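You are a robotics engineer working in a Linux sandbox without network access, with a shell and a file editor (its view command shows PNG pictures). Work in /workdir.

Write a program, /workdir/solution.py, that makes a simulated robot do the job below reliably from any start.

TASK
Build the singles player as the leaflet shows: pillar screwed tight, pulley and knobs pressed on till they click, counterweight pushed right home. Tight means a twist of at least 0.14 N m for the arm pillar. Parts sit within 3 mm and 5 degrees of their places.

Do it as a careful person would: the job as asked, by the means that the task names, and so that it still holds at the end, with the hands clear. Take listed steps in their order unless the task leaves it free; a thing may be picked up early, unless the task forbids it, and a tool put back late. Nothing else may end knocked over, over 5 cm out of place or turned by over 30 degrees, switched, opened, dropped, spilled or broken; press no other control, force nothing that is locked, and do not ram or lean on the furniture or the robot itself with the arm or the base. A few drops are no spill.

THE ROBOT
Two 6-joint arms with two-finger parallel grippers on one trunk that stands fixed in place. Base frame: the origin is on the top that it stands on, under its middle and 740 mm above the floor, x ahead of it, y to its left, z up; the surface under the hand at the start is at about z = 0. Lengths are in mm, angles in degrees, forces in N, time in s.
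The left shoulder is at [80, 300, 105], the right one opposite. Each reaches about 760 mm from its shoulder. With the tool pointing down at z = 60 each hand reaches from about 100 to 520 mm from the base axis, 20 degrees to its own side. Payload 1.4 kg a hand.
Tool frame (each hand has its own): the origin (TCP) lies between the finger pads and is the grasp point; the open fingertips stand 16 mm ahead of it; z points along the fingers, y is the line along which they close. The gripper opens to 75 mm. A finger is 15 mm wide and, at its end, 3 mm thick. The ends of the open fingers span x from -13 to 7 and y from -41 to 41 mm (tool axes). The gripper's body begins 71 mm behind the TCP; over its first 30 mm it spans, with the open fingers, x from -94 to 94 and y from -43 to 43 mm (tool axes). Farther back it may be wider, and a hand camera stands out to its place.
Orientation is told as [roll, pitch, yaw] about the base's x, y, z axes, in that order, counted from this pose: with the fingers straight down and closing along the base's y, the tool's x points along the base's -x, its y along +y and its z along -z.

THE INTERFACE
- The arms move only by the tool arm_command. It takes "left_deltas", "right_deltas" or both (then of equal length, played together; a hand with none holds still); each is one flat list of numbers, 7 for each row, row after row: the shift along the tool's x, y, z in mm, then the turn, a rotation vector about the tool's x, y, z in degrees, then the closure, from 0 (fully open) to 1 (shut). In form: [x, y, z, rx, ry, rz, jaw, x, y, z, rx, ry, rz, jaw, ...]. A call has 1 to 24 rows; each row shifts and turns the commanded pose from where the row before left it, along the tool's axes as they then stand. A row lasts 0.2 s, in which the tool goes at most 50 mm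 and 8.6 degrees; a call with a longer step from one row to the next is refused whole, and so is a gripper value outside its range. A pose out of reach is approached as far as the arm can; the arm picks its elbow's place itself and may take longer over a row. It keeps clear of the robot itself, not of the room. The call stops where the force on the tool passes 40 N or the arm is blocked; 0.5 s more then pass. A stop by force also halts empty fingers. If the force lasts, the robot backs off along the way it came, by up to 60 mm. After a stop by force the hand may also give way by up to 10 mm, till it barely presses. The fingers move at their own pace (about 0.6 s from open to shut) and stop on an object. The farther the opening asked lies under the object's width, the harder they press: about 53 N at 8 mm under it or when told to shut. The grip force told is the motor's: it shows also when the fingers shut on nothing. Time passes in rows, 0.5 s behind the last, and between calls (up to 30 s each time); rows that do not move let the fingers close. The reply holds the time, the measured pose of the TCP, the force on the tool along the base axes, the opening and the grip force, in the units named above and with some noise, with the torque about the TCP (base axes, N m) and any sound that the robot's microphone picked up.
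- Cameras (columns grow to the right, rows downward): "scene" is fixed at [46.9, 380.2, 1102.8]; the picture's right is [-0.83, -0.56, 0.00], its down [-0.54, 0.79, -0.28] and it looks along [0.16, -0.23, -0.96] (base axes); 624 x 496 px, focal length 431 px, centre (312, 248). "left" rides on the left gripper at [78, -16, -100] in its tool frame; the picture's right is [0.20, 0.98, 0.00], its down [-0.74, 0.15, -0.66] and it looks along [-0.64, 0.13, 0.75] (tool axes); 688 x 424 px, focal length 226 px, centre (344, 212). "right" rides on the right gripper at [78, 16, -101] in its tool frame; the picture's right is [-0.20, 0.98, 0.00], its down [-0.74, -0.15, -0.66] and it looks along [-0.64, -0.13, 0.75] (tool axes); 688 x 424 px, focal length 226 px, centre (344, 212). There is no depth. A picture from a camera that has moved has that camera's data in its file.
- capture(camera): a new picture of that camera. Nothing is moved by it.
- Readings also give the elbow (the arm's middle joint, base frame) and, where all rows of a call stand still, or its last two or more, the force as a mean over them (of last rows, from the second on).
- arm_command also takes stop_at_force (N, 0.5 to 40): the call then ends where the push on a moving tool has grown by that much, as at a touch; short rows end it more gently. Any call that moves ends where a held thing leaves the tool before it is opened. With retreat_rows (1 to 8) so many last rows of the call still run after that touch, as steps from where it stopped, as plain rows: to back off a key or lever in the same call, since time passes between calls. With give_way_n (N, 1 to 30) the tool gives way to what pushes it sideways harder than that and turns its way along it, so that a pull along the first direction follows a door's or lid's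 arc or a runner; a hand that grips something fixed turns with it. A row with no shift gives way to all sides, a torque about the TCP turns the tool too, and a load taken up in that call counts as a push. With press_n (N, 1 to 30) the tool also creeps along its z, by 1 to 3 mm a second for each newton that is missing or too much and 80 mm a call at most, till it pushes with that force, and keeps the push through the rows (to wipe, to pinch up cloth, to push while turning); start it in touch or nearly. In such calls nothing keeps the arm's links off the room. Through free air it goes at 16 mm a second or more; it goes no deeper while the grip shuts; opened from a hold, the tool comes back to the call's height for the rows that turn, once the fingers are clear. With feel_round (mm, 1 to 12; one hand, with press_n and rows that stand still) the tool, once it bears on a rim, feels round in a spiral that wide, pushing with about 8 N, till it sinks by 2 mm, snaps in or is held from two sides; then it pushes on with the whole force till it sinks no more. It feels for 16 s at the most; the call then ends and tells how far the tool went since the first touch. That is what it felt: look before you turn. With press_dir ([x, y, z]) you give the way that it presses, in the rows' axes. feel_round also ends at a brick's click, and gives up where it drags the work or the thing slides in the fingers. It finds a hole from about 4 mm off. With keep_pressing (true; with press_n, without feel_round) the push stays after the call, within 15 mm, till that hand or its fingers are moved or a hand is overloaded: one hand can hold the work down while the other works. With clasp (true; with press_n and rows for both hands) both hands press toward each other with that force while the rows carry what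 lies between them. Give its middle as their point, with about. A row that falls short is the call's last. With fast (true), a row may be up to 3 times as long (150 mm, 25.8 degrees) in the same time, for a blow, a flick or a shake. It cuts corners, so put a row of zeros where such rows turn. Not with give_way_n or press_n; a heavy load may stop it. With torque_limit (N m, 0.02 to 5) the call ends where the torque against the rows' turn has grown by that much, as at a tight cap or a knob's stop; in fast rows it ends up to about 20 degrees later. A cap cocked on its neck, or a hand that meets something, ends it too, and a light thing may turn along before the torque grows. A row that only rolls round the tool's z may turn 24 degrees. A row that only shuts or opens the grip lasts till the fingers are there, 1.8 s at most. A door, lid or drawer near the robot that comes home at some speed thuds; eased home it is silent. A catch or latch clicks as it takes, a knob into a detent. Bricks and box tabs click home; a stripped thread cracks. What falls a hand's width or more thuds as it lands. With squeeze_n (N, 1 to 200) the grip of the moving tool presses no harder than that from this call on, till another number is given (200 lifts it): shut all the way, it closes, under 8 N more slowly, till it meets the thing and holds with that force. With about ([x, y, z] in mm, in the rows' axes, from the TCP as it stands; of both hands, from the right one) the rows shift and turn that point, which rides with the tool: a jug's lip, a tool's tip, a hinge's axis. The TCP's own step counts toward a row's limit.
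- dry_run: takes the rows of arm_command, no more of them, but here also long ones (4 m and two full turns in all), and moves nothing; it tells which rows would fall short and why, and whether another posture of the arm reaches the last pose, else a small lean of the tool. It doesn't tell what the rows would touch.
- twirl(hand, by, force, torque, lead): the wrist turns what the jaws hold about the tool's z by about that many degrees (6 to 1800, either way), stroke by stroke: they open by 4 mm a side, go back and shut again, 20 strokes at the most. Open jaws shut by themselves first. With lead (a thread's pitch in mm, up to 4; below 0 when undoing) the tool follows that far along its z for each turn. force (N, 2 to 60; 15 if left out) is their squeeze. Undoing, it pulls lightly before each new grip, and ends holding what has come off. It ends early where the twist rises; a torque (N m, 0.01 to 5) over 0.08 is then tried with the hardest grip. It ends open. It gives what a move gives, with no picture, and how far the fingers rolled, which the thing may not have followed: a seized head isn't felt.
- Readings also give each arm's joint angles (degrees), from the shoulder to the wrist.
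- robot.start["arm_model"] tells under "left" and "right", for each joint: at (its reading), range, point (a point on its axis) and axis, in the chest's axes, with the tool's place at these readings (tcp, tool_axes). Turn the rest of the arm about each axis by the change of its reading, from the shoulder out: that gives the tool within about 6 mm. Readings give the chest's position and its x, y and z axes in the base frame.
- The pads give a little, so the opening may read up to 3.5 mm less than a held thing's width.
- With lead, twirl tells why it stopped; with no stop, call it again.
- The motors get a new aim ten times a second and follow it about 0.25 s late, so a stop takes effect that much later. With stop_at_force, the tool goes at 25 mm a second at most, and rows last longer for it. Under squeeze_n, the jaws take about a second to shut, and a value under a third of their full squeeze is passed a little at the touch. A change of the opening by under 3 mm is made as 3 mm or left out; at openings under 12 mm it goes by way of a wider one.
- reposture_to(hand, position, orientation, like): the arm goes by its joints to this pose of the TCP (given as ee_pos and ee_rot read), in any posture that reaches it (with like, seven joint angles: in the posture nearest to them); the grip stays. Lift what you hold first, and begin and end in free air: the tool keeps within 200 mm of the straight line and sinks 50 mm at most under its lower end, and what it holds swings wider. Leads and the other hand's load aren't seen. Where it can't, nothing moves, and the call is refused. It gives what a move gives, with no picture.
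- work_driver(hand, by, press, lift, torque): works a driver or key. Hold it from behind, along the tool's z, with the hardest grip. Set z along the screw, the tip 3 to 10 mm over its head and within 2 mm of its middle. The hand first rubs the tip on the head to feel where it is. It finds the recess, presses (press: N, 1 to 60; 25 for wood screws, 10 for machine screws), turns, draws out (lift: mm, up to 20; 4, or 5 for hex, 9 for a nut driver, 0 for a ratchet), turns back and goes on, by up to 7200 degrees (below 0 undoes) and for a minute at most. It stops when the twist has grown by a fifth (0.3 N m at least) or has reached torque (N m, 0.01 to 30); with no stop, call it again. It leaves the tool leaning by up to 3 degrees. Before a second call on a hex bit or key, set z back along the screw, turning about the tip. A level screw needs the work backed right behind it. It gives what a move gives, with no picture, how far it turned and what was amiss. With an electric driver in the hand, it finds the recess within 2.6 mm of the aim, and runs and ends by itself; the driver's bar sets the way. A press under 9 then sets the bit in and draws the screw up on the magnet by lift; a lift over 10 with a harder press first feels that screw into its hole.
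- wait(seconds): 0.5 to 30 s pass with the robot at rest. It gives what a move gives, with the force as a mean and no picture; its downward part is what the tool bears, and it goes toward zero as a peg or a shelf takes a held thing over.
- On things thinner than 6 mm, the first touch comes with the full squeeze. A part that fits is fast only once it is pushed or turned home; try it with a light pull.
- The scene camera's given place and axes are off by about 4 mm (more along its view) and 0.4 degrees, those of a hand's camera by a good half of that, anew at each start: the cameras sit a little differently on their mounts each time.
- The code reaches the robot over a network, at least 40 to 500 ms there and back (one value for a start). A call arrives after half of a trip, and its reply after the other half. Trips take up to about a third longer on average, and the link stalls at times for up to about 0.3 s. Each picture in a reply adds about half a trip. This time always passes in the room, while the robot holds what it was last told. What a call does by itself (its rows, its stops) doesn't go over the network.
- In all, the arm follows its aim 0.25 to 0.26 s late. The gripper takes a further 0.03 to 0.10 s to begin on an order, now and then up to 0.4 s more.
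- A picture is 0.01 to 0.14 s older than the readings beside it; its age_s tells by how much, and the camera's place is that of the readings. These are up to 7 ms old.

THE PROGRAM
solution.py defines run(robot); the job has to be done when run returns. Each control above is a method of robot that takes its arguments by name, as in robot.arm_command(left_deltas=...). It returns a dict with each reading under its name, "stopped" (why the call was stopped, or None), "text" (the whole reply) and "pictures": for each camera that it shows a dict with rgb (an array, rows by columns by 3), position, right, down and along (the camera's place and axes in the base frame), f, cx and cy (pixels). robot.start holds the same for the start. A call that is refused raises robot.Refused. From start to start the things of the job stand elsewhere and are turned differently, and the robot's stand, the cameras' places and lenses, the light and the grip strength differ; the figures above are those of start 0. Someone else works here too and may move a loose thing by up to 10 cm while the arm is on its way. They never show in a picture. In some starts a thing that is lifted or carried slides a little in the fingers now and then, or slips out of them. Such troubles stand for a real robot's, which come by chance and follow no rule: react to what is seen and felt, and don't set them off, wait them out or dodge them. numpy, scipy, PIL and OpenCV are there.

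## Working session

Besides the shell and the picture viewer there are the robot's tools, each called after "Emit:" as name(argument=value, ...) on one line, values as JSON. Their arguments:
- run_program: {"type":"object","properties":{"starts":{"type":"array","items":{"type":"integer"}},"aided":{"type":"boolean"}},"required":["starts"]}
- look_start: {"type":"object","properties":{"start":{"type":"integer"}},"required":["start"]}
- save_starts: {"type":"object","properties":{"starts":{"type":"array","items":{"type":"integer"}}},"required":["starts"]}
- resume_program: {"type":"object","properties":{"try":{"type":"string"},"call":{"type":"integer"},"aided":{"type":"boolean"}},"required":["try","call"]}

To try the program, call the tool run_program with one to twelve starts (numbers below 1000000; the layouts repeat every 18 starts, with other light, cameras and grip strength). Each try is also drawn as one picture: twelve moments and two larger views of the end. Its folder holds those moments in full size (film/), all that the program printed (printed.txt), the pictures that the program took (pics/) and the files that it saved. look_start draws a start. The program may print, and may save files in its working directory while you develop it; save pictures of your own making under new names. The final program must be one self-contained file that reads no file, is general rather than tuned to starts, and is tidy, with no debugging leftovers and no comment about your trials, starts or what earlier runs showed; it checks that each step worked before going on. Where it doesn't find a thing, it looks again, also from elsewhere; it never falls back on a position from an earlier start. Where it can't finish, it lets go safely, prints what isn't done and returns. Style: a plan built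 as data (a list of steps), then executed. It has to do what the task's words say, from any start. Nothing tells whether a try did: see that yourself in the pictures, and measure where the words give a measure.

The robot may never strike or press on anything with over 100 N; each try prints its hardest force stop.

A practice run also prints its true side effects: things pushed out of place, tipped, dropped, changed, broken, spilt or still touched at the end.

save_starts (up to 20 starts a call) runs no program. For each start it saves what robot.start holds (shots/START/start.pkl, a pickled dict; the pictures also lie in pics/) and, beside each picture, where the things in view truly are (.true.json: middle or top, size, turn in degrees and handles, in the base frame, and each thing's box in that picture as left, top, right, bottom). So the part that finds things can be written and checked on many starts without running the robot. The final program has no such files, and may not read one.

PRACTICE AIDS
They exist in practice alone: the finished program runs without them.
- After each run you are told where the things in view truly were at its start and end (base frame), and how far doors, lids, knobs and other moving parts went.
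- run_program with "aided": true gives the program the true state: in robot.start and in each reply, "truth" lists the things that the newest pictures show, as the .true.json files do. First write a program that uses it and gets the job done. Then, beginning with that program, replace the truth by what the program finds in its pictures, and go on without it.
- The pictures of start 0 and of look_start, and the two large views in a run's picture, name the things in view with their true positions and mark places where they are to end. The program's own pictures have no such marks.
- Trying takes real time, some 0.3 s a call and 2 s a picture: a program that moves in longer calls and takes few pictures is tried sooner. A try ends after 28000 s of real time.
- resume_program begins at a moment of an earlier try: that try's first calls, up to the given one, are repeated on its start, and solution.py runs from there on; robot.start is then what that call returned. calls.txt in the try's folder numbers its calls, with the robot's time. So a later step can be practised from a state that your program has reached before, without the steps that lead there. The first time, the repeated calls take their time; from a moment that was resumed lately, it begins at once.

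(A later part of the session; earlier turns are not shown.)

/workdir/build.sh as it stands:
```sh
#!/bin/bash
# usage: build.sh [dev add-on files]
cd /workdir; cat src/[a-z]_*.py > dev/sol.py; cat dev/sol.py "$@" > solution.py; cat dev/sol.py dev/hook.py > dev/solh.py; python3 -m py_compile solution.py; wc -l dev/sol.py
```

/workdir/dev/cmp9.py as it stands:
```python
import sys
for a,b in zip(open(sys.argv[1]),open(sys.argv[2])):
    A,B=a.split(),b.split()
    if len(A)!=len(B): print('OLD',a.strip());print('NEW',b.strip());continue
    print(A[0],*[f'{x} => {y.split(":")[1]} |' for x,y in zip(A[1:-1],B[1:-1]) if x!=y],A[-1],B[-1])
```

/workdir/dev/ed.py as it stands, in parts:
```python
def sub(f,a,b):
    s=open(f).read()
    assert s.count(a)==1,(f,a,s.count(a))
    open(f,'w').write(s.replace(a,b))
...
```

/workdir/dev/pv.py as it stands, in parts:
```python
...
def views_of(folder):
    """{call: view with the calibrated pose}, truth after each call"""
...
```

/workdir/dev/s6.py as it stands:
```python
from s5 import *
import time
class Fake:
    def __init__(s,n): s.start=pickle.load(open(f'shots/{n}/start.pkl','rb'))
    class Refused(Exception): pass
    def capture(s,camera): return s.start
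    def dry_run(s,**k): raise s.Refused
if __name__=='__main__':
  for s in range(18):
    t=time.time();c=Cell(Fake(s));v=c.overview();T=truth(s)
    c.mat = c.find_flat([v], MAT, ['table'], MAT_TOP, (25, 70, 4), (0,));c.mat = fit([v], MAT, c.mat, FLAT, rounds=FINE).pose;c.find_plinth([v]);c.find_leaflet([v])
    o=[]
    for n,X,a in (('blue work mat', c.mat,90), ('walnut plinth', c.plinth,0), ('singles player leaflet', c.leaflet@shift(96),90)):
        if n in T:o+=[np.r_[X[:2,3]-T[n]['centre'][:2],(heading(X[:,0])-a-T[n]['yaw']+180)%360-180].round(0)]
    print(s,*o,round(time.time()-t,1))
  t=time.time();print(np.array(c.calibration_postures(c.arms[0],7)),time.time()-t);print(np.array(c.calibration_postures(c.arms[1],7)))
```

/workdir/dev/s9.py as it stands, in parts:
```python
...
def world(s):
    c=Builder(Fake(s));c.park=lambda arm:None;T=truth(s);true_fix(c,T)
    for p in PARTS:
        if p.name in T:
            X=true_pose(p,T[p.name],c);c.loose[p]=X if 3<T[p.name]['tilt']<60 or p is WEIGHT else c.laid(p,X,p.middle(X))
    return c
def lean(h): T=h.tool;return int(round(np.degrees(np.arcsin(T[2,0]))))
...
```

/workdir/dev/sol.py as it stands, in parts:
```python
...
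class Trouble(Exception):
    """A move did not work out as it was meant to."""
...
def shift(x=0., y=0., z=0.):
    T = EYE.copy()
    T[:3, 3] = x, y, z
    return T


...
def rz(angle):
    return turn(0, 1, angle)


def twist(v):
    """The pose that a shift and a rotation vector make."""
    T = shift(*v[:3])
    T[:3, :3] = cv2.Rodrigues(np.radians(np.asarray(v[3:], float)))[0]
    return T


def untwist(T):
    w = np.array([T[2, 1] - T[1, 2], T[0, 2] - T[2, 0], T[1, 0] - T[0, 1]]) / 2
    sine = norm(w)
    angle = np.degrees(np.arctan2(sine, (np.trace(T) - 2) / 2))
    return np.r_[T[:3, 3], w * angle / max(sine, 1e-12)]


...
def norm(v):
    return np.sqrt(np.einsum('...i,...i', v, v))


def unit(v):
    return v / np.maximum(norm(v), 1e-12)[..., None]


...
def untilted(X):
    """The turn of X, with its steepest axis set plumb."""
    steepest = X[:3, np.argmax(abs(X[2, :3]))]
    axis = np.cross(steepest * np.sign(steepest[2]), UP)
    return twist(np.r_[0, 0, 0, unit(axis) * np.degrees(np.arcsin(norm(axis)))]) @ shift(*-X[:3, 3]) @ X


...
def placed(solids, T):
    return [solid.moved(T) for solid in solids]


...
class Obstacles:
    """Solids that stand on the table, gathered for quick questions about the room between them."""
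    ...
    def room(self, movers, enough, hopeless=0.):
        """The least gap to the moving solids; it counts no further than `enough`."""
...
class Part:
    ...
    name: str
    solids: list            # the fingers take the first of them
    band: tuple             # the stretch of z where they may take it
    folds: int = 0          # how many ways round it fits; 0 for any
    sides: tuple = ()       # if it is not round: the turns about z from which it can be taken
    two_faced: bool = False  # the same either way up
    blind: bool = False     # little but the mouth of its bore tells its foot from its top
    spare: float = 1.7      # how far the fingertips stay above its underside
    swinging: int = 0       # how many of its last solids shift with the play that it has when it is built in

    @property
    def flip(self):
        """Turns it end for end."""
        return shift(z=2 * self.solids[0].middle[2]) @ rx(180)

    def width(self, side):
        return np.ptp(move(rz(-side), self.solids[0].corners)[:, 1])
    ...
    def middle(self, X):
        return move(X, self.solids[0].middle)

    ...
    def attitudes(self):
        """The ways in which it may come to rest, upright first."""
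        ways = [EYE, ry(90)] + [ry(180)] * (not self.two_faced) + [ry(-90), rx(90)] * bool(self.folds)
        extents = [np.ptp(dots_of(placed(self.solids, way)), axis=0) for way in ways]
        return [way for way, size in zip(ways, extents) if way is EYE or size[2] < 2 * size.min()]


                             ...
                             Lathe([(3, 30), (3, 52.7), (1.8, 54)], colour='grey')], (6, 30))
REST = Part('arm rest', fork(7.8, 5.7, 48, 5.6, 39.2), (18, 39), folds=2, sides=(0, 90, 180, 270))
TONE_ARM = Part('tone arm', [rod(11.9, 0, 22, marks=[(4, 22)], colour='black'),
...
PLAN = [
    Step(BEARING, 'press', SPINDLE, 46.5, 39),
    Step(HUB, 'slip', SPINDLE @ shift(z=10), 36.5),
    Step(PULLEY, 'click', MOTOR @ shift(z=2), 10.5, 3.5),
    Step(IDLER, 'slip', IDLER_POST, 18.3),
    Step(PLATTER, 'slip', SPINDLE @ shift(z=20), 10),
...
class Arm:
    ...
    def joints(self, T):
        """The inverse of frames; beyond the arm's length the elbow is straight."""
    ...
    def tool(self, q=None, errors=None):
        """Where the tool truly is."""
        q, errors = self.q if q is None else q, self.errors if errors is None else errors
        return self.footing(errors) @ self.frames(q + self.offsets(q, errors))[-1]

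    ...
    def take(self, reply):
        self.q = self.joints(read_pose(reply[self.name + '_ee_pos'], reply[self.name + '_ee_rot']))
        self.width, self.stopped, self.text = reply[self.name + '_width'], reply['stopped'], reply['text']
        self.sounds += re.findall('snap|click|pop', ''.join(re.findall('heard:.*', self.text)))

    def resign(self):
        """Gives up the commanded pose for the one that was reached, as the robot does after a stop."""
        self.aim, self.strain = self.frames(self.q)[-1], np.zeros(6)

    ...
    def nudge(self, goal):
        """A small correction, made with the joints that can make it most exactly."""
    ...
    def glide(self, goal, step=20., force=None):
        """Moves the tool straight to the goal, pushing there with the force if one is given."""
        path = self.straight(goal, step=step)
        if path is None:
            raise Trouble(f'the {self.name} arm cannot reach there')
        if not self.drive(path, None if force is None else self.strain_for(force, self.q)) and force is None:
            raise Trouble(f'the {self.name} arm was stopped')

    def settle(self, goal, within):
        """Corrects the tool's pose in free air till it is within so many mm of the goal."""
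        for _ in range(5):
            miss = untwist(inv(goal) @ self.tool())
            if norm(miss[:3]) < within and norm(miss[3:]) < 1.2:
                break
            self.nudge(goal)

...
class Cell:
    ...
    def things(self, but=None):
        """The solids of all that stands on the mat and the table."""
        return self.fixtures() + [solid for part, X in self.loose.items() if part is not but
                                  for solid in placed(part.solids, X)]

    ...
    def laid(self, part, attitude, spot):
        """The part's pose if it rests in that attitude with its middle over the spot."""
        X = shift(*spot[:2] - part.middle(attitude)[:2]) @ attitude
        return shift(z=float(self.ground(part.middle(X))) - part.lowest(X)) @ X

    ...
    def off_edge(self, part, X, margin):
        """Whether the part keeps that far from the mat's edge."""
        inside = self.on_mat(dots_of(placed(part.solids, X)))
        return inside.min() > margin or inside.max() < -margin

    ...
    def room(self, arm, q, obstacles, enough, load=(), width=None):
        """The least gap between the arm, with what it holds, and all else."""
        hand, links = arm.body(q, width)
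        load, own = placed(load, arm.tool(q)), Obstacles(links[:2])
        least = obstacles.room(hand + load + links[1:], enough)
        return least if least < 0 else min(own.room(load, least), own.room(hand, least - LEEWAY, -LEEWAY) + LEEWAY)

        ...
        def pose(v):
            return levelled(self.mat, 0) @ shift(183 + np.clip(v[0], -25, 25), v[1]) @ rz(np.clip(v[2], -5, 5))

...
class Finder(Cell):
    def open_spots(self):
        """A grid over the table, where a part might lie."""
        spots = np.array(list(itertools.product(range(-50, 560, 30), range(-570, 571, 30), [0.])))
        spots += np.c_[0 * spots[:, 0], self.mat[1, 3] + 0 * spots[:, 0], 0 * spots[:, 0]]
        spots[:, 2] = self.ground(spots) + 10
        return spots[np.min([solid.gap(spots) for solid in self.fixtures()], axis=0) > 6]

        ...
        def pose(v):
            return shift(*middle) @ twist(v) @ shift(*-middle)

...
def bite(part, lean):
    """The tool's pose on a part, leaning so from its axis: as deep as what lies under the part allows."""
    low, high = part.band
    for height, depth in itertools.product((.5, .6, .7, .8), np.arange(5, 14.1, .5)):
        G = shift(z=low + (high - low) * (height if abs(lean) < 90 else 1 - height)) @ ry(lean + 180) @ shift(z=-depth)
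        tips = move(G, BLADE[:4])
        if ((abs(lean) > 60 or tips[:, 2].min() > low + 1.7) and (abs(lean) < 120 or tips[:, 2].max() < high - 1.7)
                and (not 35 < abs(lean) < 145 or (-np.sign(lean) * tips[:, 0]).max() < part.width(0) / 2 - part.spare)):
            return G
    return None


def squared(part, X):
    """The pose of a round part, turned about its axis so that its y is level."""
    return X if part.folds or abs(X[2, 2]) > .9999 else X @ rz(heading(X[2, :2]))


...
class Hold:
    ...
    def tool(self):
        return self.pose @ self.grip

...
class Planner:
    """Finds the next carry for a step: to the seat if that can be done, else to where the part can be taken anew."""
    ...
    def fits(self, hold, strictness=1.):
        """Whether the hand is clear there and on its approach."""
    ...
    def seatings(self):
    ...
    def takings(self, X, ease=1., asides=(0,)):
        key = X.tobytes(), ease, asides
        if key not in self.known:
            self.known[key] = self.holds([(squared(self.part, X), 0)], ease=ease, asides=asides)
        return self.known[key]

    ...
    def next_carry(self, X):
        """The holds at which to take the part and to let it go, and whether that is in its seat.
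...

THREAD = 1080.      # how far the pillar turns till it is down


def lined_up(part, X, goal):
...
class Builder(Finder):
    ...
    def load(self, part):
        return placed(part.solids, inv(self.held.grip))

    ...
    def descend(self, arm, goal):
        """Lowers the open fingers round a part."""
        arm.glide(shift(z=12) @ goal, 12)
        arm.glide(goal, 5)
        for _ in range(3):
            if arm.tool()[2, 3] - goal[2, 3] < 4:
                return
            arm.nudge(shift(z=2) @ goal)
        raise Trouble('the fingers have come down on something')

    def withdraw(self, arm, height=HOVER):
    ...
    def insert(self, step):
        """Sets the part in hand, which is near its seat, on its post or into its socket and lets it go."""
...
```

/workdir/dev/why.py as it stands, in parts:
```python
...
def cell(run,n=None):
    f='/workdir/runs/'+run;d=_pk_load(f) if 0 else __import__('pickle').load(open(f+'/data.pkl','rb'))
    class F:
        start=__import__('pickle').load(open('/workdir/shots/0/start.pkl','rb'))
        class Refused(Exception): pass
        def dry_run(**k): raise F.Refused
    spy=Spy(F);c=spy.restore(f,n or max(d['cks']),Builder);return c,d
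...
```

```bash
cd /workdir/dev && cat > /tmp/h2.py <<'E'
import sys;sys.path.insert(0,'/workdir/dev')
from pv import *
import pickle
run='039_start235'
d=pickle.load(open('/workdir/runs/'+run+'/data.pkl','rb'))
c,get,out,_=views_of(run)
L=d['log']
for a in c.arms: a.take(d['start']); a.resign()
for i,(n,k,r,p) in enumerate(L[:520]):
    if 't' not in r: continue
    for a in c.arms: a.take(r)
    for a in c.arms:
        if a.name+'_deltas' in k and n=='arm_command':
            rows=np.array(k[a.name+'_deltas']).reshape(-1,7)
            for row in rows: a.aim=a.aim@twist(row[:6])
            if r['stopped'] or 'press_n' in k: a.resign()
            if i+1>=470: print(i+1,a.name[0],len(rows),'aim',a.tool(a.joints(a.aim))[:3,3].round(1),'at',a.tool()[:3,3].round(1),'dq',(a.q-a.joints(a.aim)).round(1),'last',norm(rows[-3:,:3]).round(0),norm(rows[-3:,3:6]).round(0),(r['stopped'] or '')[:30])
        if n=='reposture_to' and k['hand']==a.name: a.resign()
E
python3 /tmp/h2.py | cut -c1-200
```

```text
470 l 1 aim [448.4 327.1  79.9] at [447.2 325.9  74.4] dq [ 0.1  0.6  0.4 -0.2  0.1  0.5] last [0.] [0.] 
471 l 10 aim [447.8 324.6  74.2] at [447.8 324.6  74.2] dq [ 0.  0.  0. -0.  0. -0.] last [0. 0. 0.] [2. 2. 2.] stopped in row 3 (left hand): 
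472 l 2 aim [447.8 324.6  74.2] at [447.7 324.6  74.2] dq [-0.  -0.   0.  -0.  -0.   0.1] last [0. 0.] [0. 0.] 
473 l 1 aim [447.8 324.6  74.2] at [447.1 324.5  73.7] dq [-0.  -0.   0.2 -0.   0.   0.2] last [0.] [0.] 
474 l 2 aim [448.3 327.5  80.1] at [447.8 325.2  74.4] dq [ 0.3  0.8  0.2 -0.1  0.   0.1] last [4. 5.] [2. 3.] 
475 l 1 aim [448.3 327.5  80.1] at [447.2 325.5  75. ] dq [ 0.2  0.5  0.5 -0.3  0.   0.1] last [0.] [0.] 
476 l 5 aim [447.7 327.6 117.4] at [446.1 325.  119.2] dq [ 0.4 -1.   1.2 -0.7  0.1  0.2] last [10.  8.  2.] [0. 0. 0.] 
479 l 21 aim [188.8 459.5 234.5] at [187.5 456.1 232.8] dq [-0.  -0.6  0.7  0.2 -0.2  0.8] last [11.  7.  5.] [1. 1. 0.] 
481 r 23 aim [453.4 -83.5  82.9] at [452.2 -87.6  82.8] dq [-0.5 -0.8  1.4 -0.7 -0.1 -0.5] last [11.  9.  7.] [1. 1. 1.] 
484 r 18 aim [452.4 -80.4  95.7] at [451.5 -83.1  85.3] dq [-0.3  1.1  0.5  0.  -0.1  0.5] last [2. 1. 1.] [5. 3. 2.] 
486 r 4 aim [451.8 -86.7  62.3] at [451.1 -86.5  56.2] dq [ 0.   0.9 -0.1  0.  -0.2 -0.6] last [10.  8.  2.] [0. 0. 0.] 
487 r 4 aim [448.3 -84.1  39.8] at [449.7 -85.2  46.4] dq [-0.2 -0.6 -0.5  0.5 -0.1 -0.3] last [ 4. 14.  1.] [0. 1. 0.] 
488 r 1 aim [448.4 -84.7  40.2] at [450.1 -85.8  44.1] dq [-0.2 -0.4 -0.2  0.1 -0.1 -0.2] last [1.] [0.] 
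489 r 1 aim [448.4 -84.7  40.2] at [450.4 -85.4  44.1] dq [-0.2 -0.4 -0.3  0.  -0.  -0.1] last [0.] [0.] 
490 r 5 aim [452.3 -87.2  85. ] at [451.4 -86.8  84.4] dq [ 0.1 -0.4  0.8 -0.5 -0.1  0.3] last [11. 10.  9.] [0. 0. 1.] 
493 r 18 aim [217.5  -0.5  89.7] at [221.7  -1.7  85.6] dq [-0.4  0.9 -0.2 -0.   0.7  0.4] last [13.  8.  5.] [5. 3. 2.] 
495 r 4 aim [215.8  -0.9  46.2] at [220.1  -2.2  49.6] dq [-0.5 -0.7  0.1 -0.1  0.4 -0.2] last [12.  9.  2.] [0. 0. 0.] 
496 r 3 aim [218.5  -2.4  40.9] at [219.8  -2.6  44.2] dq [-0.3 -0.4 -0.3  0.3 -0.1  0.3] last [4. 2. 0.] [1. 0. 0.] 
497 r 3 aim [217.7  -3.   35.3] at [219.7  -2.5  44. ] dq [-0.3 -0.7 -1.2  1.4 -0.  -0.2] last [2. 4. 0.] [0. 1. 0.] 
498 r 2 aim [217.8  -2.8  40. ] at [219.7  -2.5  44.2] dq [-0.3 -0.6 -0.2  0.1 -0.  -0.3] last [5. 0.] [0. 0.] 
499 r 1 aim [217.8  -2.8  40. ] at [219.4  -3.2  43.2] dq [-0.3 -0.6  0.1  0.  -0.1 -0.3] last [0.] [0.] 
500 r 5 aim [221.7  -2.7  93.6] at [220.6  -5.   84.3] dq [-0.1  0.8  1.1 -0.7 -0.1  0.1] last [11.  8.  2.] [1. 0. 0.] 
503 r 24 aim [ 231.  -441.6  232.7] at [ 235.1 -442.   229.3] dq [ 0.6  0.6  0.4 -0.7 -0.  -0.4] last [16. 16. 24.] [4. 4. 7.] 
504 r 4 aim [ 192.4 -458.6  241.5] at [ 195.  -461.8  238.5] dq [-0.1  0.7  0.3 -0.7 -0.2 -0.5] last [12.  8.  6.] [4. 3. 2.] 
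506 l 24 aim [220.6  -8.7  86.2] at [223.7 -10.1  88.2] dq [-0.4  0.2 -0.7  0.1 -0.1 -0.2] last [15. 11.  9.] [1. 1. 1.] 
508 l 4 aim [214.   -1.1  51.3] at [226.9  -9.1  71.9] dq [-0.5 -1.3 -3.   0.7  1.7 -0.9] last [11. 17.  2.] [1. 2. 0.] 
509 l 7 aim [209.8   1.9  35. ] at [214.7  -1.6  39.2] dq [-0.2  0.1 -1.2  0.2  0.5  0.1] last [5. 4. 1.] [1. 0. 0.] 
510 l 1 aim [213.8   0.7  44.6] at [216.2  -1.8  39.9] dq [-0.3  1.7 -1.1  0.3 -0.1  0.2] last [10.] [2.] 
511 l 1 aim [213.4   0.6  49.3] at [215.5  -2.1  45. ] dq [-0.1  1.3 -0.7 -0.2  0.   0.5] last [5.] [1.] 
512 l 1 aim [215.5  -0.6  46.5] at [216.6  -2.5  44.8] dq [-0.2  0.9 -0.8  0.4 -0.3  0.6] last [4.] [0.] 
513 l 1 aim [215.5  -0.6  46.5] at [216.7  -2.8  44.7] dq [-0.1  0.8 -0.7  0.2 -0.1  0.6] last [0.] [0.] 
514 l 1 aim [215.5  -0.6  46.5] at [217.1  -3.1  44.9] dq [-0.1  0.9 -0.8  0.2 -0.   0.6] last [0.] [0.] 
515 l 5 aim [216.2   0.7  91.3] at [217.2  -0.8  83.7] dq [-0.1  1.4  0.  -0.5 -0.1  0.5] last [11.  8.  2.] [0. 0. 0.] 
517 l 20 aim [216.8   2.7  87.8] at [218.6   0.5  84.3] dq [ 0.2  1.2 -0.7 -0.1  0.9  1.1] last [2. 1. 1.] [4. 2. 2.] 
519 l 1 aim [216.8   2.7  87.8] at [218.5   0.5  84.2] dq [ 0.2  1.1 -0.6 -0.2  0.8  1. ] last [0.] [0.] 
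520 l 5 aim [216.4   2.6 132.9] at [219.2   0.6 125.4] dq [ 0.   1.6 -0.2 -0.4  0.7  0.6] last [11.  8.  2.] [0. 0. 0.] 
```

```bash
cd /workdir && cp solution.py /tmp/logbuild.py && cat > solution.py <<'E'
def run(robot):
    print(robot.start['text'])
E
cat dev/s9.sh dev/why.py; ls dev/*.py | tr '\n' ' '
```

```text
cd /workdir; export OMP_NUM_THREADS=1 OPENBLAS_NUM_THREADS=1
(python3 dev/s9.py 0 1 2 3 4 5 6 7 8 > dev/s9_a.out & python3 dev/s9.py 9 10 11 12 13 14 15 16 17 > dev/s9_b.out; wait); cat dev/s9_a.out dev/s9_b.out > dev/s9_new.out
python3 dev/cmp9.py dev/s9_old.out dev/s9_new.out
from pv import *
def cell(run,n=None):
    f='/workdir/runs/'+run;d=_pk_load(f) if 0 else __import__('pickle').load(open(f+'/data.pkl','rb'))
    class F:
        start=__import__('pickle').load(open('/workdir/shots/0/start.pkl','rb'))
        class Refused(Exception): pass
        def dry_run(**k): raise F.Refused
    spy=Spy(F);c=spy.restore(f,n or max(d['cks']),Builder);return c,d
if __name__=='__main__':
  for run in sys.argv[1:]:
    c,d=cell(run);st=PLAN[len(c.built)];P=Planner(c,st);X=c.loose[st.part]
    print(run,st.part.name,'seatings',len(P.seatings()),'takings',len(P.takings(X)),X[:3,3],angle_between(X[:3,2],UP),'dry runs',sum(l[0]=='dry_run' for l in d['log']))
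dev/ba.py dev/ch.py dev/ci.py dev/cj.py dev/ck.py dev/cl.py dev/clean_037.py dev/cmp9.py dev/crop.py dev/d1.py dev/d2.py dev/d3.py dev/d4.py dev/d5.py dev/d6.py dev/d7.py dev/d8.py dev/d9.py dev/dc.py dev/dc2.py dev/dc3.py dev/dc4.py dev/de.py dev/de2.py dev/de3.py dev/de4.py dev/de5.py dev/de6.py dev/de7.py dev/dims.py dev/dl.py dev/dm.py dev/dn.py dev/dq.py dev/drop.py dev/ds.py dev/dt.py dev/dt2.py dev/dt3.py dev/du.py dev/dv.py dev/dw.py dev/dx.py dev/e1.py dev/ed.py dev/el.py dev/fr.py dev/gy.py dev/gz.py dev/h_job_old.py dev/hit.py dev/hit2.py dev/hit3.py dev/hit4.py dev/hit5.py dev/hit6.py dev/hook.py dev/hov.py dev/jl.py dev/k1.py dev/k2.py dev/k3.py dev/kin.py dev/kv.py dev/kw.py dev/kx.py dev/l3.py dev/l4.py dev/l5.py dev/l6.py dev/l7.py dev/l8.py dev/lg.py dev/lg2.py dev/lg3.py dev/lg4.py dev/lg5.py dev/lib0.py dev/lib1.py dev/lint.py dev/log.py dev/oa.py dev/opt.py dev/opt_faithful.py dev/pl.py dev/probe.py dev/probe2.py dev/probe3.py dev/prof.py dev/pu.py dev/pv.py dev/pz.py dev/r1.py dev/r2.py dev/r3.py dev/r4.py dev/r5.py dev/rect.py dev/rp.py dev/s1.py dev/s10.py dev/s2.py dev/s3.py dev/s4.py dev/s5.py dev/s6.py dev/s7.py dev/s8.py dev/s9.py dev/sb0.py dev/sb1.py dev/sb2.py dev/sb3.py dev/sb4.py dev/sb5.py dev/sb6.py dev/sheet.py dev/sol.py dev/solh.py dev/st.py dev/st0.py dev/st1.py dev/st2.py dev/sum.py dev/survey.py dev/sv.py dev/sw.py dev/t1.py dev/t10.py dev/t11.py dev/t2.py dev/t3.py dev/t4.py dev/t5.py dev/t6.py dev/t7.py dev/t8.py dev/t9.py dev/tj.py dev/tr.py dev/v74.py dev/v85.py dev/v85b.py dev/v85c.py dev/vis1.py dev/w3.py dev/why.py dev/why2.py dev/x1.py dev/x2.py dev/x3.py dev/x4.py dev/x5.py dev/x6.py 
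```

Emit:
resume_program(try="037_start235", call=508, aided=true)

```text
start 235: the program ran to its end; ended at 929 s after 0 calls; force stops 1, the hardest at 108 N; side effects: player board is still touched; picture: runs/040_start235/film.png
truly, at the start (base frame, mm): walnut plinth middle [360.0, 252.0, 51.0], turned 10.0 degrees; brass bearing middle [112.0, 415.0, 5.0], turned -161.0 degrees; platter hub middle [148.0, 536.0, 10.0], turned 19.0 degrees; idler wheel middle [146.0, -56.0, 9.0], turned -134.0 degrees; spoked platter middle [393.0, 615.0, 13.0], turned 178.0 degrees; singles adapter middle [236.0, -54.0, 15.0], turned 39.0 degrees; arm rest middle [450.0, -85.0, 32.0], turned -90.0 degrees; tone arm middle [358.0, 61.0, 19.0], turned -90.0 degrees; counterweight middle [355.0, -15.0, 23.0], turned -90.0 degrees; motor pulley middle [269.0, 595.0, 16.0], turned -109.0 degrees; arm pillar middle [491.0, 22.0, 21.0], turned 170.0 degrees; speed knob middle [387.0, -129.0, 17.0], turned -100.0 degrees; volume knob middle [338.0, -107.0, 17.0], turned 48.0 degrees; blue work mat middle [355.0, 260.0, 7.0], turned -90.0 degrees; singles player leaflet middle [639.0, 277.0, 133.0], turned -90.0 degrees
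truly, at the end (base frame, mm): walnut plinth middle [360.0, 252.0, 51.0], turned 10.0 degrees; brass bearing middle [322.0, 251.0, 51.0], turned 175.0 degrees; platter hub middle [322.0, 250.0, 66.0], turned -60.0 degrees; idler wheel middle [286.0, 275.0, 55.0], turned -95.0 degrees; spoked platter middle [321.0, 250.0, 71.0], turned 100.0 degrees; singles adapter middle [322.0, 251.0, 83.0], turned 97.0 degrees; arm rest middle [450.0, -84.0, 32.0], turned -91.0 degrees; tone arm middle [358.0, 61.0, 19.0], turned -90.0 degrees; counterweight middle [355.0, -15.0, 23.0], turned -90.0 degrees; arm pillar middle [449.0, 326.0, 75.0], turned 105.0 degrees; speed knob middle [387.0, -129.0, 17.0], turned -100.0 degrees; volume knob middle [338.0, -107.0, 17.0], turned 48.0 degrees; blue work mat middle [355.0, 260.0, 7.0], turned -90.0 degrees; singles player leaflet middle [639.0, 277.0, 133.0], turned -90.0 degrees
t: 928.7
left_ee_pos: [193.4, 458.1, 237.4]
left_ee_rot: [-0.2, -31.0, 50.2]
left_force: [0.2, 0.1, -0.7]
left_torque: [-0.01, 0.02, -0.05]
left_width: 38.0
left_grasp_force: 0.0
left_joint angles: [-49.9, -26.6, 0.0, 100.7, 75.0, 89.9, 0.2]
left_elbow: [-2.9, 224.8, 341.1]
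right_ee_pos: [447.3, -86.2, 26.1]
right_ee_rot: [2.9, -15.6, 89.6]
right_force: [-2.8, -1.9, 2.1]
right_torque: [-0.13, -0.04, -0.09]
right_width: 21.8
right_grasp_force: 0.1
right_joint angles: [28.1, 40.8, 0.0, 70.6, 63.7, 74.9, -61.2]
right_elbow: [230.1, -208.9, 305.1]
right joints allow a turn about the tool's z of: [180.0, -50.0]
chest position: [0.1, 0.0, 105.2]
chest axes: [[1.0, 0.0, 0.0001], [0.0, 1.0, 0.0], [-0.0001, 0.0, 1.0]]
stops so far: 1, the hardest at 108 N
stopped in row 1 (right hand): the force on the tool passed its limit at 108 N (the readings are from after the stop); the commanded pose is now the measured one
```

```bash
cd /workdir && cp /tmp/logbuild.py solution.py && cd dev && cat > dsc.py <<'E'
"""how descents go: lateral (closing axis) and height errors against the final grasp pose"""
from pv import *
import pickle,glob
rows=[]
for f in sorted(sum((glob.glob('/workdir/runs/'+p+'_*/data.pkl') for p in sys.argv[1:]),[])):
    run=f.split('/')[-2]; d=pickle.load(open(f,'rb'))
    c,get,out,_=views_of(run); L=d['log']; T={}
    for i,(n,k,r,p) in enumerate(L):
        if 't' in r:
            for a in c.arms: a.take(r); T[i,a.name]=a.tool()
    for i,(n,k,r,p) in enumerate(L):
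        if n=='arm_command' and k.get('squeeze_n')==200:
            name='left' if 'left_deltas' in k else 'right'
            if k[name+'_deltas'][-1]<.99: continue
            j=i
            while L[j][0]=='arm_command' and i-j<14: j-=1
            if L[j][0]!='capture' or i-j<3 or any('squeeze_n' in l[1] for l in L[j+1:i]): continue
            G=T[i-1,name]; h=j-1
            while (h,name) not in T: h-=1
            e=[(T[m,name]-G)[:3,3] for m in (h,j+1,j+2)]
            y=unit(G[:3,1]*(1,1,0))
            rows.append([*(v@y for v in e),e[0][2],e[1][2]-12,e[2][2],i-j,int(run.split('start')[1]),i+1])
R=np.array(rows); print(len(R))
for k,name in enumerate(['y hover','y +12','y 0']): print(name,np.percentile(abs(R[:,k]),[50,75,90,97,99,100]).round(1))
for k,name in ((4,'z +12'),(5,'z 0')): print(name,np.percentile(R[:,k],[0,3,25,50,75,90,97,99,100]).round(1))
print(R[np.argsort(-np.maximum(R[:,4],R[:,5]))[:8]].round(1)); print(R[np.argsort(-abs(R[:,1]))[:6]].round(1))
E
export OMP_NUM_THREADS=1 OPENBLAS_NUM_THREADS=1; python3 dsc.py 025 026 027 036 2>&1 | tail -22
```

```text
676
y hover [1.3 2.3 3.5 4.7 5.9 9.7]
y +12 [0.7 1.3 1.9 2.5 3.  3.7]
y 0 [0.  0.7 1.4 2.3 2.8 3.7]
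z +12 [-15.   -4.8  -0.9   0.1   0.9   1.9   2.9   3.7   5.2]
z 0 [-6.2 -2.   0.   0.   0.2  1.6  2.7  3.4  5.4]
[[  2.2   2.5  -3.4  -3.6 -15.    5.4   4.  112.  695. ]
 [ -1.3  -1.   -2.6  42.7   5.2   4.3   6.  112.  779. ]
 [ -2.2  -2.6   0.   47.1   4.8   0.    3.  106.  475. ]
 [ -1.4  -1.4   0.9  44.6   4.3   2.7   4.  157.  550. ]
 [  0.7  -0.6   0.2  39.7  -2.3   4.2   7.  166.  297. ]
 [ -2.9  -0.6  -0.7  43.6   3.5   4.2   8.  157.  586. ]
 [  0.6  -0.2   0.1  45.4   4.2   1.8   4.  170.  297. ]
 [ -0.4   1.7  -0.9  42.3   2.7   4.    4.  177.  269. ]]
[[  4.5   3.7   3.7  45.    2.9   1.5   7.  158.  611. ]
 [  0.9  -3.5   0.   40.9   0.1   0.    3.  172.  360. ]
 [  3.4  -3.2  -1.5  47.5   1.8   1.9   4.   94.  398. ]
 [ -9.7  -3.1  -3.   45.7   1.    2.4   8.  108.  654. ]
 [ -5.1  -3.1  -2.6  43.5   1.4   1.3   5.  112.  890. ]
 [ -4.7   3.1  -0.9  38.8   1.   -0.2   4.  120.  615. ]]
```

```bash
cd /workdir/dev && cat s9.py | head -60; cat > ly.py <<'E'
from why import *
c,d=cell('039_start235',477)
st=PLAN[7]
P=Planner(c,st)
print({k:(untwist(v)[:3].round(1)) for k,v in P.bites.items()})
S=P.seatings(); print('seat kinds',sorted(S))
for att in REST.attitudes():
  for yaw in (97,):
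    X=c.laid(REST,rz(yaw)@att,np.array([248.,-16]))
    P=Planner(c,st); t=P.takings(X)
    print('axis',X[:3,2].round(1),'x',X[:3,0].round(1),'kinds',[(k,round(v[0].cost,1),P.fits(v[0])) for k,v in t.items()])
    try: r=P.next_carry(X); print(r[2], r[1].pose[:3,3])
    except Trouble as e: print(e)
E
export OMP_NUM_THREADS=1 OPENBLAS_NUM_THREADS=1; python3 ly.py 2>&1 | sed 's/np.float64//g' | cut -c1-1500
```

```text
from s6 import *
def world(s):
    c=Builder(Fake(s));c.park=lambda arm:None;T=truth(s);true_fix(c,T)
    for p in PARTS:
        if p.name in T:
            X=true_pose(p,T[p.name],c);c.loose[p]=X if 3<T[p.name]['tilt']<60 or p is WEIGHT else c.laid(p,X,p.middle(X))
    return c
def lean(h): T=h.tool;return int(round(np.degrees(np.arcsin(T[2,0]))))
if __name__=='__main__':
  for s in map(int,sys.argv[1:]):
    c=world(s);out=[];t=time.time()
    for st in PLAN:
        o=st.part.name.split()[-1][:5]+':'
        if st.part in c.loose:
          for n in range(4):
            try: a,b,fin=Planner(c,st).next_carry(c.loose[st.part])
            except Trouble as e: o+='!!'+str(e);break
            o+=f'{a.arm.name[0].upper()}{lean(a)}/{lean(b)}'+('' if fin else f'@{b.pose[0,3]:.0f},{b.pose[1,3]:.0f}>')
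            if fin:break
            X=b.pose;c.loose[st.part]=c.laid(st.part,untilted(squared(st.part,X) if X[2,2]<.7 else X),st.part.middle(X))
          try:
            if st.how=='squeeze': h=Planner(c,st).pinch(19);o+=f'+{h.arm.name[0]}{lean(h)}'
            if st.how=='screw': h=Planner(c,st).strokes();o+=f'+{h[0].arm.name[0]}{lean(h[0])}x{len(h)}'
          except Trouble as e: o+='!!'+str(e)
          del c.loose[st.part]
        c.built.append(st);out.append(o)
    print(s,*out,round(time.time()-t))
{(-172.5): array([-1. ,  0. , 21.1]), (-165.0): array([-2.1,  0. , 20.8]), (-157.5): array([-3.3,  0. , 20.6]), (-150.0): array([-4.2,  0. , 21.1]), (-105.0): array([-13.,   0.,  25.]), (-97.5): array([-12.4,   0. ,  26.9]), (-90.0): array([-12. ,   0. ,  28.5]), (-82.5): array([-12.4,   0. ,  30.1]), (-75.0): array([-12.6,   0. ,  31.9]), (-67.5): array([-12.5,   0. ,  33.7]), (-60.0): array([-12.1,   0. ,  35.5]), (-30.0): array([-5. ,  0. , 37.2]), (-22.5): array([-3.6,  0. , 37.3]), (-15.0): array([-2.2,  0. , 36.7]), (-7.5): array([-1. ,  0. , 36.4]), (0.0): array([-0. ,  0. , 35.5]), (7.5): array([ 1. ,  0. , 35.9]), (15.0): array([ 2.1,  0. , 36.2]), (22.5): array([ 3.3,  0. , 36.4]), (30.0): array([ 4.3,  0. , 35.9]), (75.0): array([13.,  0., 32.]), (82.5): array([12.4,  0. , 30.1]), (90.0): array([12. ,  0. , 28.5]), (97.5): array([12.4,  0. , 26.9]), (105.0): array([12.6,  0. , 25.1]), (112.5): array([12.5,  0. , 23.3]), (120.0): array([12.1,  0. , 21.5]), (150.0): array([ 5. ,  0. , 19.8]), (157.5): array([ 3.6,  0. , 19.7]), (165.0): array([ 2.2,  0. , 20.3]), (172.5): array([ 1. ,  0. , 20.6]), (180.0): array([ 0. ,  0. , 21.5])}
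seat kinds [('left', ((-30.0), 0)), ('left', ((-30.0), 90)), ('left', ((-30.0), 180)), ('left', ((-30.0), 270)), ('left', ((-22.5), 0)), ('left', ((-22.5), 90)), ('left', ((-22.5), 180)), ('left', ((-22.5), 270)), ('left', ((-15.0), 0)), ('left', ((-15.0), 90)), ('left', ((-15.0), 180)), ('left', ((-15.0), 270)), ('left', ((-7.5), 0)), ('left', ((-7.5), 90)), ('left', ((-7.5), 180)), ('left', ((-7.5), 270)), ('left', ((0.0), 0)), ('left', ((0.0), 90)), ('left', ((0.0), 180)), ('left', ((0.0), 270)), ('left', ((7.5), 90)), ('left', ((7.5), 270)), ('left', ((15.0), 90)), ('left', ((15.0), 270)), ('left', ((22.5), 90)), ('left', ((22.5), 270)), ('left', ((30.0), 90)), ('left', ((30.0), 270))]
axis [0. 0. 1.] x [-0.1  1.   0. ] kinds [(('right', ((-30.0), 0)), (0.2), True), (('right', ((-22.5), 0)), (0.1), True), (('right', ((-15.0), 0)), (0.0), True), (('right', ((-7.5), 0)), (0.0), True), (('right', ((0.0), 0)), (0.1), True), (('right', ((7.5), 0)), (0.4), True), (('left', ((-15.0), 90)), (0.8), True), (('left', ((-7.5), 90)), (0.4), True), (('left', ((0.0), 90)), (0.3), True), (('left', ((7.5), 90)), (0.3), True), (('left', ((15.0), 90)), (0.4), True), (('left', ((22.5), 90)), (0.6), True), (('right', ((22.5), 90)), (1.3), False), (('left', ((30.0), 90)), (0.9), True), (('right', ((30.0), 90)), (1.4), True), (('left', ((-30.0), 180)), (0.2), True), (('left', ((-22.5), 180)), (0.1), True), (('left', ((-15.0), 180)), (0.0), True), (('left', ((-7.5), 180)), (0.0), True), (('left', ((0.0), 180)), (0.2), True), (('left', ((7.5), 180)), (0.7), True), (('left', ((-30.0), 270)), (0.3), True), (('right', ((-30.0), 270)), (0.2), True), (('left', ((-22.5), 270)), (0.1), True), (('right', ((-22.5), 270)), (0.1), True), (('left', ((-15.0), 270)), (0.1), True), (('right', ((-15.0), 270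)), (0.0), True), (('left', ((-7.5), 270)), (0.1), True), (('right', ((-7.5), 270)), (0.0), True), (('left', ((0.0), 270)), (0.1), True), (('right', ((0.0), 270)), (0.1), True), (('left', ((7.5), 270)), (0.3), True), (('right', ((7.5), 270)), (0.4), True), (('left', ((15.0), 270)), (0.7), True), (('right', ((15.0), 270)), (0.9), True), (('left', ((22.5), 270)), (1.3), True)]
True [464.51 238.52  46.  ]
axis [-0.1  1.   0. ] x [-0.  0. -1.] kinds [(('right', ((-105.0), 0)), (0.0), True), (('right', ((-97.5), 0)), (0.0), True), (('right', ((-90.0), 0)), (0.1), True), (('right', ((-82.5), 0)), (0.4), True), (('right', ((-75.0), 0)), (1.0), True), (('left', ((75.0), 180)), (0.0), True), (('left', ((82.5), 180)), (0.0), True), (('left', ((90.0), 180)), (0.1), True), (('left', ((97.5), 180)), (0.4), True)]
Traceback (most recent call last):
  File "/workdir/dev/ly.py", line 12, in <module>
    try: r=P.next_carry(X); print(r[2], r[1].pose[:3,3])
           ~~~~~~~~~~~~^^^
  File "/workdir/dev/solh.py", line 1781, in next_carry
    carry = direct or self.match(takings) and self.stopover(X, takings, seatings)
                                              ~~~~~~~~~~~~~^^^^^^^^^^^^^^^^^^^^^^
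  File "/workdir/dev/solh.py", line 1768, in stopover
    if self.match(takings, self.takings(Y)) and any(self.carry(self.takings(Y), Z) for Z in good):
       ~~~~~~~~~~^^^^^^^^^^^^^^^^^^^^^^^^^^
  File "/workdir/dev/solh.py", line 1678, in match
    misfits = next((holds for holds in row if not self.fits(holds[0])), None)
  File "/workdir/dev/solh.py", line 1678, in <genexpr>
    misfits = next((holds for holds in row if not self.fits(holds[0])), None)
                                                  ~~~~~~~~~^^^^^^^^^^
  File "/workdir/dev/solh.py", line 1622, in fits
    self.cell.park(self.cell.other(arm))
    ~~~~~~~~~~~~~~^^^^^^^^^^^^^^^^^^^^^^
  File "/workdir/dev/solh.py", line 1103, in park
    self.travel(arm, PARKED)
    ~~~~~~~~~~~^^^^^^^^^^^^^
  File "/workdir/dev/solh.py", line 1098, in travel
    if not arm.drive(joint_path(arm, self.route(arm, goal, load, margin), 36, 7)):
           ~~~~~~~~~^^^^^^^^^^^^^^^^^^^^^^^^^^^^^^^^^^^^^^^^^^^^^^^^^^^^^^^^^^^^^
  File "/workdir/dev/solh.py", line 826, in drive
    done = self.send(aims, **options)
  File "/workdir/dev/solh.py", line 791, in send
    self.take(self.robot.arm_command(**{self.name + '_deltas': np.ravel(rows[i:i + 24]).tolist()}, **options))
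              ~~~~~~~~~~~~~~~~~~~~~~^^^^^^^^^^^^^^^^^^^^^^^^^^^^^^^^^^^^^^^^^^^^^^^^^^^^^^^^^^^^^^^^^^^^^^^^^
  File "/workdir/dev/solh.py", line 2318, in call
    r = getattr(s.r, name)(**k); s.note(r)
        ~~~~~~~^^^^^^^^^^^
AttributeError: type object 'F' has no attribute 'arm_command'
```

```bash
cd /workdir && cat dev/ed.py dev/s6.py | head -50; cat > /tmp/e1.py <<'E'
import sys; sys.path.insert(0,'/workdir/dev')
from ed import *
sub(H, '''        """Lowers the open fingers round a part."""
        arm.glide(shift(z=12) @ goal, 12)
        arm.glide(goal, 5)
        for _ in range(3):
            if arm.tool()[2, 3] - goal[2, 3] < 4:
                return
            arm.nudge(shift(z=2) @ goal)
        raise Trouble('the fingers have come down on something')
''', '''        """Lines the open fingers up over a part and lowers them round it.

        If they are held up on the way they go no further: an arm that leans on an edge springs down as it slips off.
        """
        def above():
            return (arm.tool() - goal)[2, 3]

        arm.settle(shift(z=above()) @ goal, 2.5)
        arm.glide(shift(z=12) @ goal, 12)
        if above() < 12 + LAG:
            arm.glide(goal, 5)
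        for _ in range(3):
            if 4 < above() < LAG:
                arm.nudge(shift(z=2) @ goal)
        if above() > 4:
            raise Trouble('the fingers have come down on something')
''')
sub(H, '''THREAD = 1080.      # how far the pillar turns till it is down
''', '''THREAD = 1080.      # how far the pillar turns till it is down
LAG = 8.            # the most that friction alone holds a sinking hand back
''')
sub(G, "np.arange(5, 14.1, .5)):", "np.arange(5, part.shallowest + .1, .5)):")
sub(B, '''    swinging: int = 0 ''', '''    shallowest: float = 14.  # how far short of its axis the TCP may stay; on what is round the tips must pass it
    swinging: int = 0 ''')
sub(B, "(18, 39), folds=2, sides=(0, 90, 180, 270))", "(18, 39), folds=2, sides=(0, 90, 180, 270), shallowest=17)")
E
python3 /tmp/e1.py && ./build.sh dev/hook.py dev/log.py && cat > dev/fall.py <<'E'
"""can a dropped part be brought to its seat? fall.py PARTINDEXES LAYOUTS"""
from s9 import *
rng=np.random.default_rng(1)
for s in map(int,sys.argv[2].split(',')):
  for k in map(int,sys.argv[1].split(',')):
    c=world(s);st=PLAN[k];part=st.part
    for done in PLAN[:k]: c.built.append(done);c.loose.pop(done.part,None)
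    c.loose.pop(part,None);spots=c.open_spots();things=Obstacles(c.things())
    spots=spots[(spots[:,0]>180)&(spots[:,0]<470)&(abs(spots[:,1])<480)&(abs(spots[:,1]-c.mat[1,3])<380)]
    for ai,att in enumerate(part.attitudes()):
      if ai==0: continue
      out=[];t=time.time()
      for rep in range(int(sys.argv[3])):
        while True:
            X=c.laid(part,rz(rng.uniform(0,360))@att,spots[rng.integers(len(spots))])
            if things.room(placed(part.solids,X),15)>=15 and c.off_edge(part,X,2): break
        c.loose[part]=X;o=f'({X[0,3]:.0f},{X[1,3]:.0f})'
        for n in range(4):
            try: a,b,fin=Planner(c,st).next_carry(c.loose[part])
            except Trouble as e: o+='!!';break
            o+=f'{a.arm.name[0].upper()}{lean(a)}/{lean(b)}'+('' if fin else '>')
            if fin:break
            X=b.pose;c.loose[part]=c.laid(part,untilted(squared(part,X) if X[2,2]<.7 else X),part.middle(X))
        out.append(o)
      print(s,part.name,'att',ai,*out,round(time.time()-t),flush=True)
E
cd dev; export OMP_NUM_THREADS=1 OPENBLAS_NUM_THREADS=1; (timeout 500 python3 fall.py 7 1,0,2 4 > /tmp/f1.out 2>&1 & timeout 500 python3 fall.py 7 3,8,10 4 > /tmp/f2.out 2>&1; wait); cat /tmp/f1.out /tmp/f2.out | cut -c1-200
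```

```text
def sub(f,a,b):
    s=open(f).read()
    assert s.count(a)==1,(f,a,s.count(a))
    open(f,'w').write(s.replace(a,b))
A,B,C,D,E,F,G,H=['/workdir/src/'+n+'.py' for n in 'a_geom b_kit c_sight d_arm e_cell f_find g_plan h_job'.split()]
L='/workdir/dev/log.py'
from s5 import *
import time
class Fake:
    def __init__(s,n): s.start=pickle.load(open(f'shots/{n}/start.pkl','rb'))
    class Refused(Exception): pass
    def capture(s,camera): return s.start
    def dry_run(s,**k): raise s.Refused
if __name__=='__main__':
  for s in range(18):
    t=time.time();c=Cell(Fake(s));v=c.overview();T=truth(s)
    c.mat = c.find_flat([v], MAT, ['table'], MAT_TOP, (25, 70, 4), (0,));c.mat = fit([v], MAT, c.mat, FLAT, rounds=FINE).pose;c.find_plinth([v]);c.find_leaflet([v])
    o=[]
    for n,X,a in (('blue work mat', c.mat,90), ('walnut plinth', c.plinth,0), ('singles player leaflet', c.leaflet@shift(96),90)):
        if n in T:o+=[np.r_[X[:2,3]-T[n]['centre'][:2],(heading(X[:,0])-a-T[n]['yaw']+180)%360-180].round(0)]
    print(s,*o,round(time.time()-t,1))
  t=time.time();print(np.array(c.calibration_postures(c.arms[0],7)),time.time()-t);print(np.array(c.calibration_postures(c.arms[1],7)))
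2293 dev/sol.py
Traceback (most recent call last):
  File "/workdir/dev/fall.py", line 6, in <module>
    c=world(s);st=PLAN[k];part=st.part
  File "/workdir/dev/s9.py", line 3, in world
    c=Builder(Fake(s));c.park=lambda arm:None;T=truth(s);true_fix(c,T)
              ~~~~^^^
  File "/workdir/dev/s6.py", line 4, in __init__
    def __init__(s,n): s.start=pickle.load(open(f'shots/{n}/start.pkl','rb'))
                                           ~~~~^^^^^^^^^^^^^^^^^^^^^^^^^^^^^
FileNotFoundError: [Errno 2] No such file or directory: 'shots/1/start.pkl'
Traceback (most recent call last):
  File "/workdir/dev/fall.py", line 6, in <module>
    c=world(s);st=PLAN[k];part=st.part
  File "/workdir/dev/s9.py", line 3, in world
    c=Builder(Fake(s));c.park=lambda arm:None;T=truth(s);true_fix(c,T)
              ~~~~^^^
  File "/workdir/dev/s6.py", line 4, in __init__
    def __init__(s,n): s.start=pickle.load(open(f'shots/{n}/start.pkl','rb'))
                                           ~~~~^^^^^^^^^^^^^^^^^^^^^^^^^^^^^
FileNotFoundError: [Errno 2] No such file or directory: 'shots/3/start.pkl'
```

```bash
cd /workdir; export OMP_NUM_THREADS=1 OPENBLAS_NUM_THREADS=1; (timeout 500 python3 dev/fall.py 7 1,0,2 4 > /tmp/f1.out 2>&1 & timeout 500 python3 dev/fall.py 7 3,8,10 4 > /tmp/f2.out 2>&1; wait); cat /tmp/f1.out /tmp/f2.out | cut -c1-200
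```

```text
1 arm rest att 1 (448,95)L0/0>L-38/52>L-15/-15 (267,461)L38/-53>L-15/-15 (406,391)L38/-53>L-15/-15 (304,451)L-8/-8>L38/-53>L-15/-15 8
1 arm rest att 2 (306,459)L-8/-8>L38/-53>L-15/-15 (206,-84)L-38/52>L-15/-15 (414,-111)R-15/-15>L-38/52>L-15/-15 (422,-28)L-38/52>L-15/-15 10
1 arm rest att 3 (441,-43)R-15/-15>L-7/-7>L38/-53 (351,474)L0/0>L38/-53 (412,485)L-7/-7>L38/-53 (320,-57)L-38/52>L-15/-15 11
0 arm rest att 1 (353,350)L-8/-8>L38/-53>L-15/-15 (440,417)L-7/-7>L38/-53>L-15/-15 (369,350)L38/-53>L-15/-15 (395,321)L-8/-8>L38/-53>L-15/-15 9
0 arm rest att 2 (307,381)L-8/-8>L38/-53>L-15/-15 (293,-185)R38/-53 (478,-191)R-38/52>L-15/-15 (394,351)L-8/-8>L38/-53>L-15/-15 8
0 arm rest att 3 (433,419)L-7/-7>L38/-53 (419,375)L-38/52>L-15/-15 (350,417)L-7/-7>L38/-53 (301,387)L-8/-8>L38/-53 7
2 arm rest att 1 (207,155)L38/-53>R-7/-7 (435,-479)R-7/-7>R-38/52 (428,-381)R-8/-8>R-38/52 (291,24)L-8/-8>R-38/52 7
2 arm rest att 2 (275,99)R-15/-15>R-38/52 (282,39)R-7/-7>R-38/52 (351,4)L-7/-7>R-38/52 (299,17)R-38/52 8
2 arm rest att 3 (373,1)L-15/-15>R38/-53>R-7/-7 (287,68)!! (415,8)L0/0>L38/-53>R-7/-7 (357,126)L-7/-7>L38/-53>R-7/-7 16
3 arm rest att 1 (329,-214)R-38/52>L-23/-23 (406,451)L38/-53 (236,-21)L-7/-7>L38/-53 (334,-239)R-8/-8>R-38/52>L-23/-23 9
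3 arm rest att 2 (336,-231)R38/-53>L-7/-7 (329,378)L-38/52>L-7/-7 (209,435)L38/-53 (381,-45)L-23/-23>L38/-53 4
3 arm rest att 3 (381,-43)L-23/-23>L-38/52 (252,420)L38/-53 (234,-174)L-38/52 (335,-59)L-15/-15>R38/-53 5
8 arm rest att 1 (292,-37)R-8/-8>L38/-53 (446,-379)R-38/52>R-15/-15 (390,61)L-38/52>R-15/-15 (425,49)L-8/-8>L38/-53 7
8 arm rest att 2 (226,41)L-38/52>R-15/-15 (317,108)R-38/52>R-15/-15 (411,63)L-15/-15>L38/-53 (404,-431)R-8/-8>L38/-53 7
8 arm rest att 3 (464,-431)R-7/-7>R38/-53 (442,-435)R-38/52>R-15/-15 (337,-431)R7/7>R38/-53 (380,77)R-38/52>R-15/-15 7
10 arm rest att 1 (440,417)L-7/-7>L38/-53 (369,380)L0/0>L38/-53 (350,39)R-15/-15>L-38/52 (313,479)L-7/-7>L-38/52 8
10 arm rest att 2 (293,-125)L-38/52 (346,58)R-15/-15>L38/-53 (478,-191)R-38/52>L-15/-15 (206,24)R38/-53>L-7/-7 4
10 arm rest att 3 (235,327)L0/0>L-38/52 (231,-144)R-8/-8>L-38/52 (289,-157)L-38/52 (419,405)L-38/52 5
```

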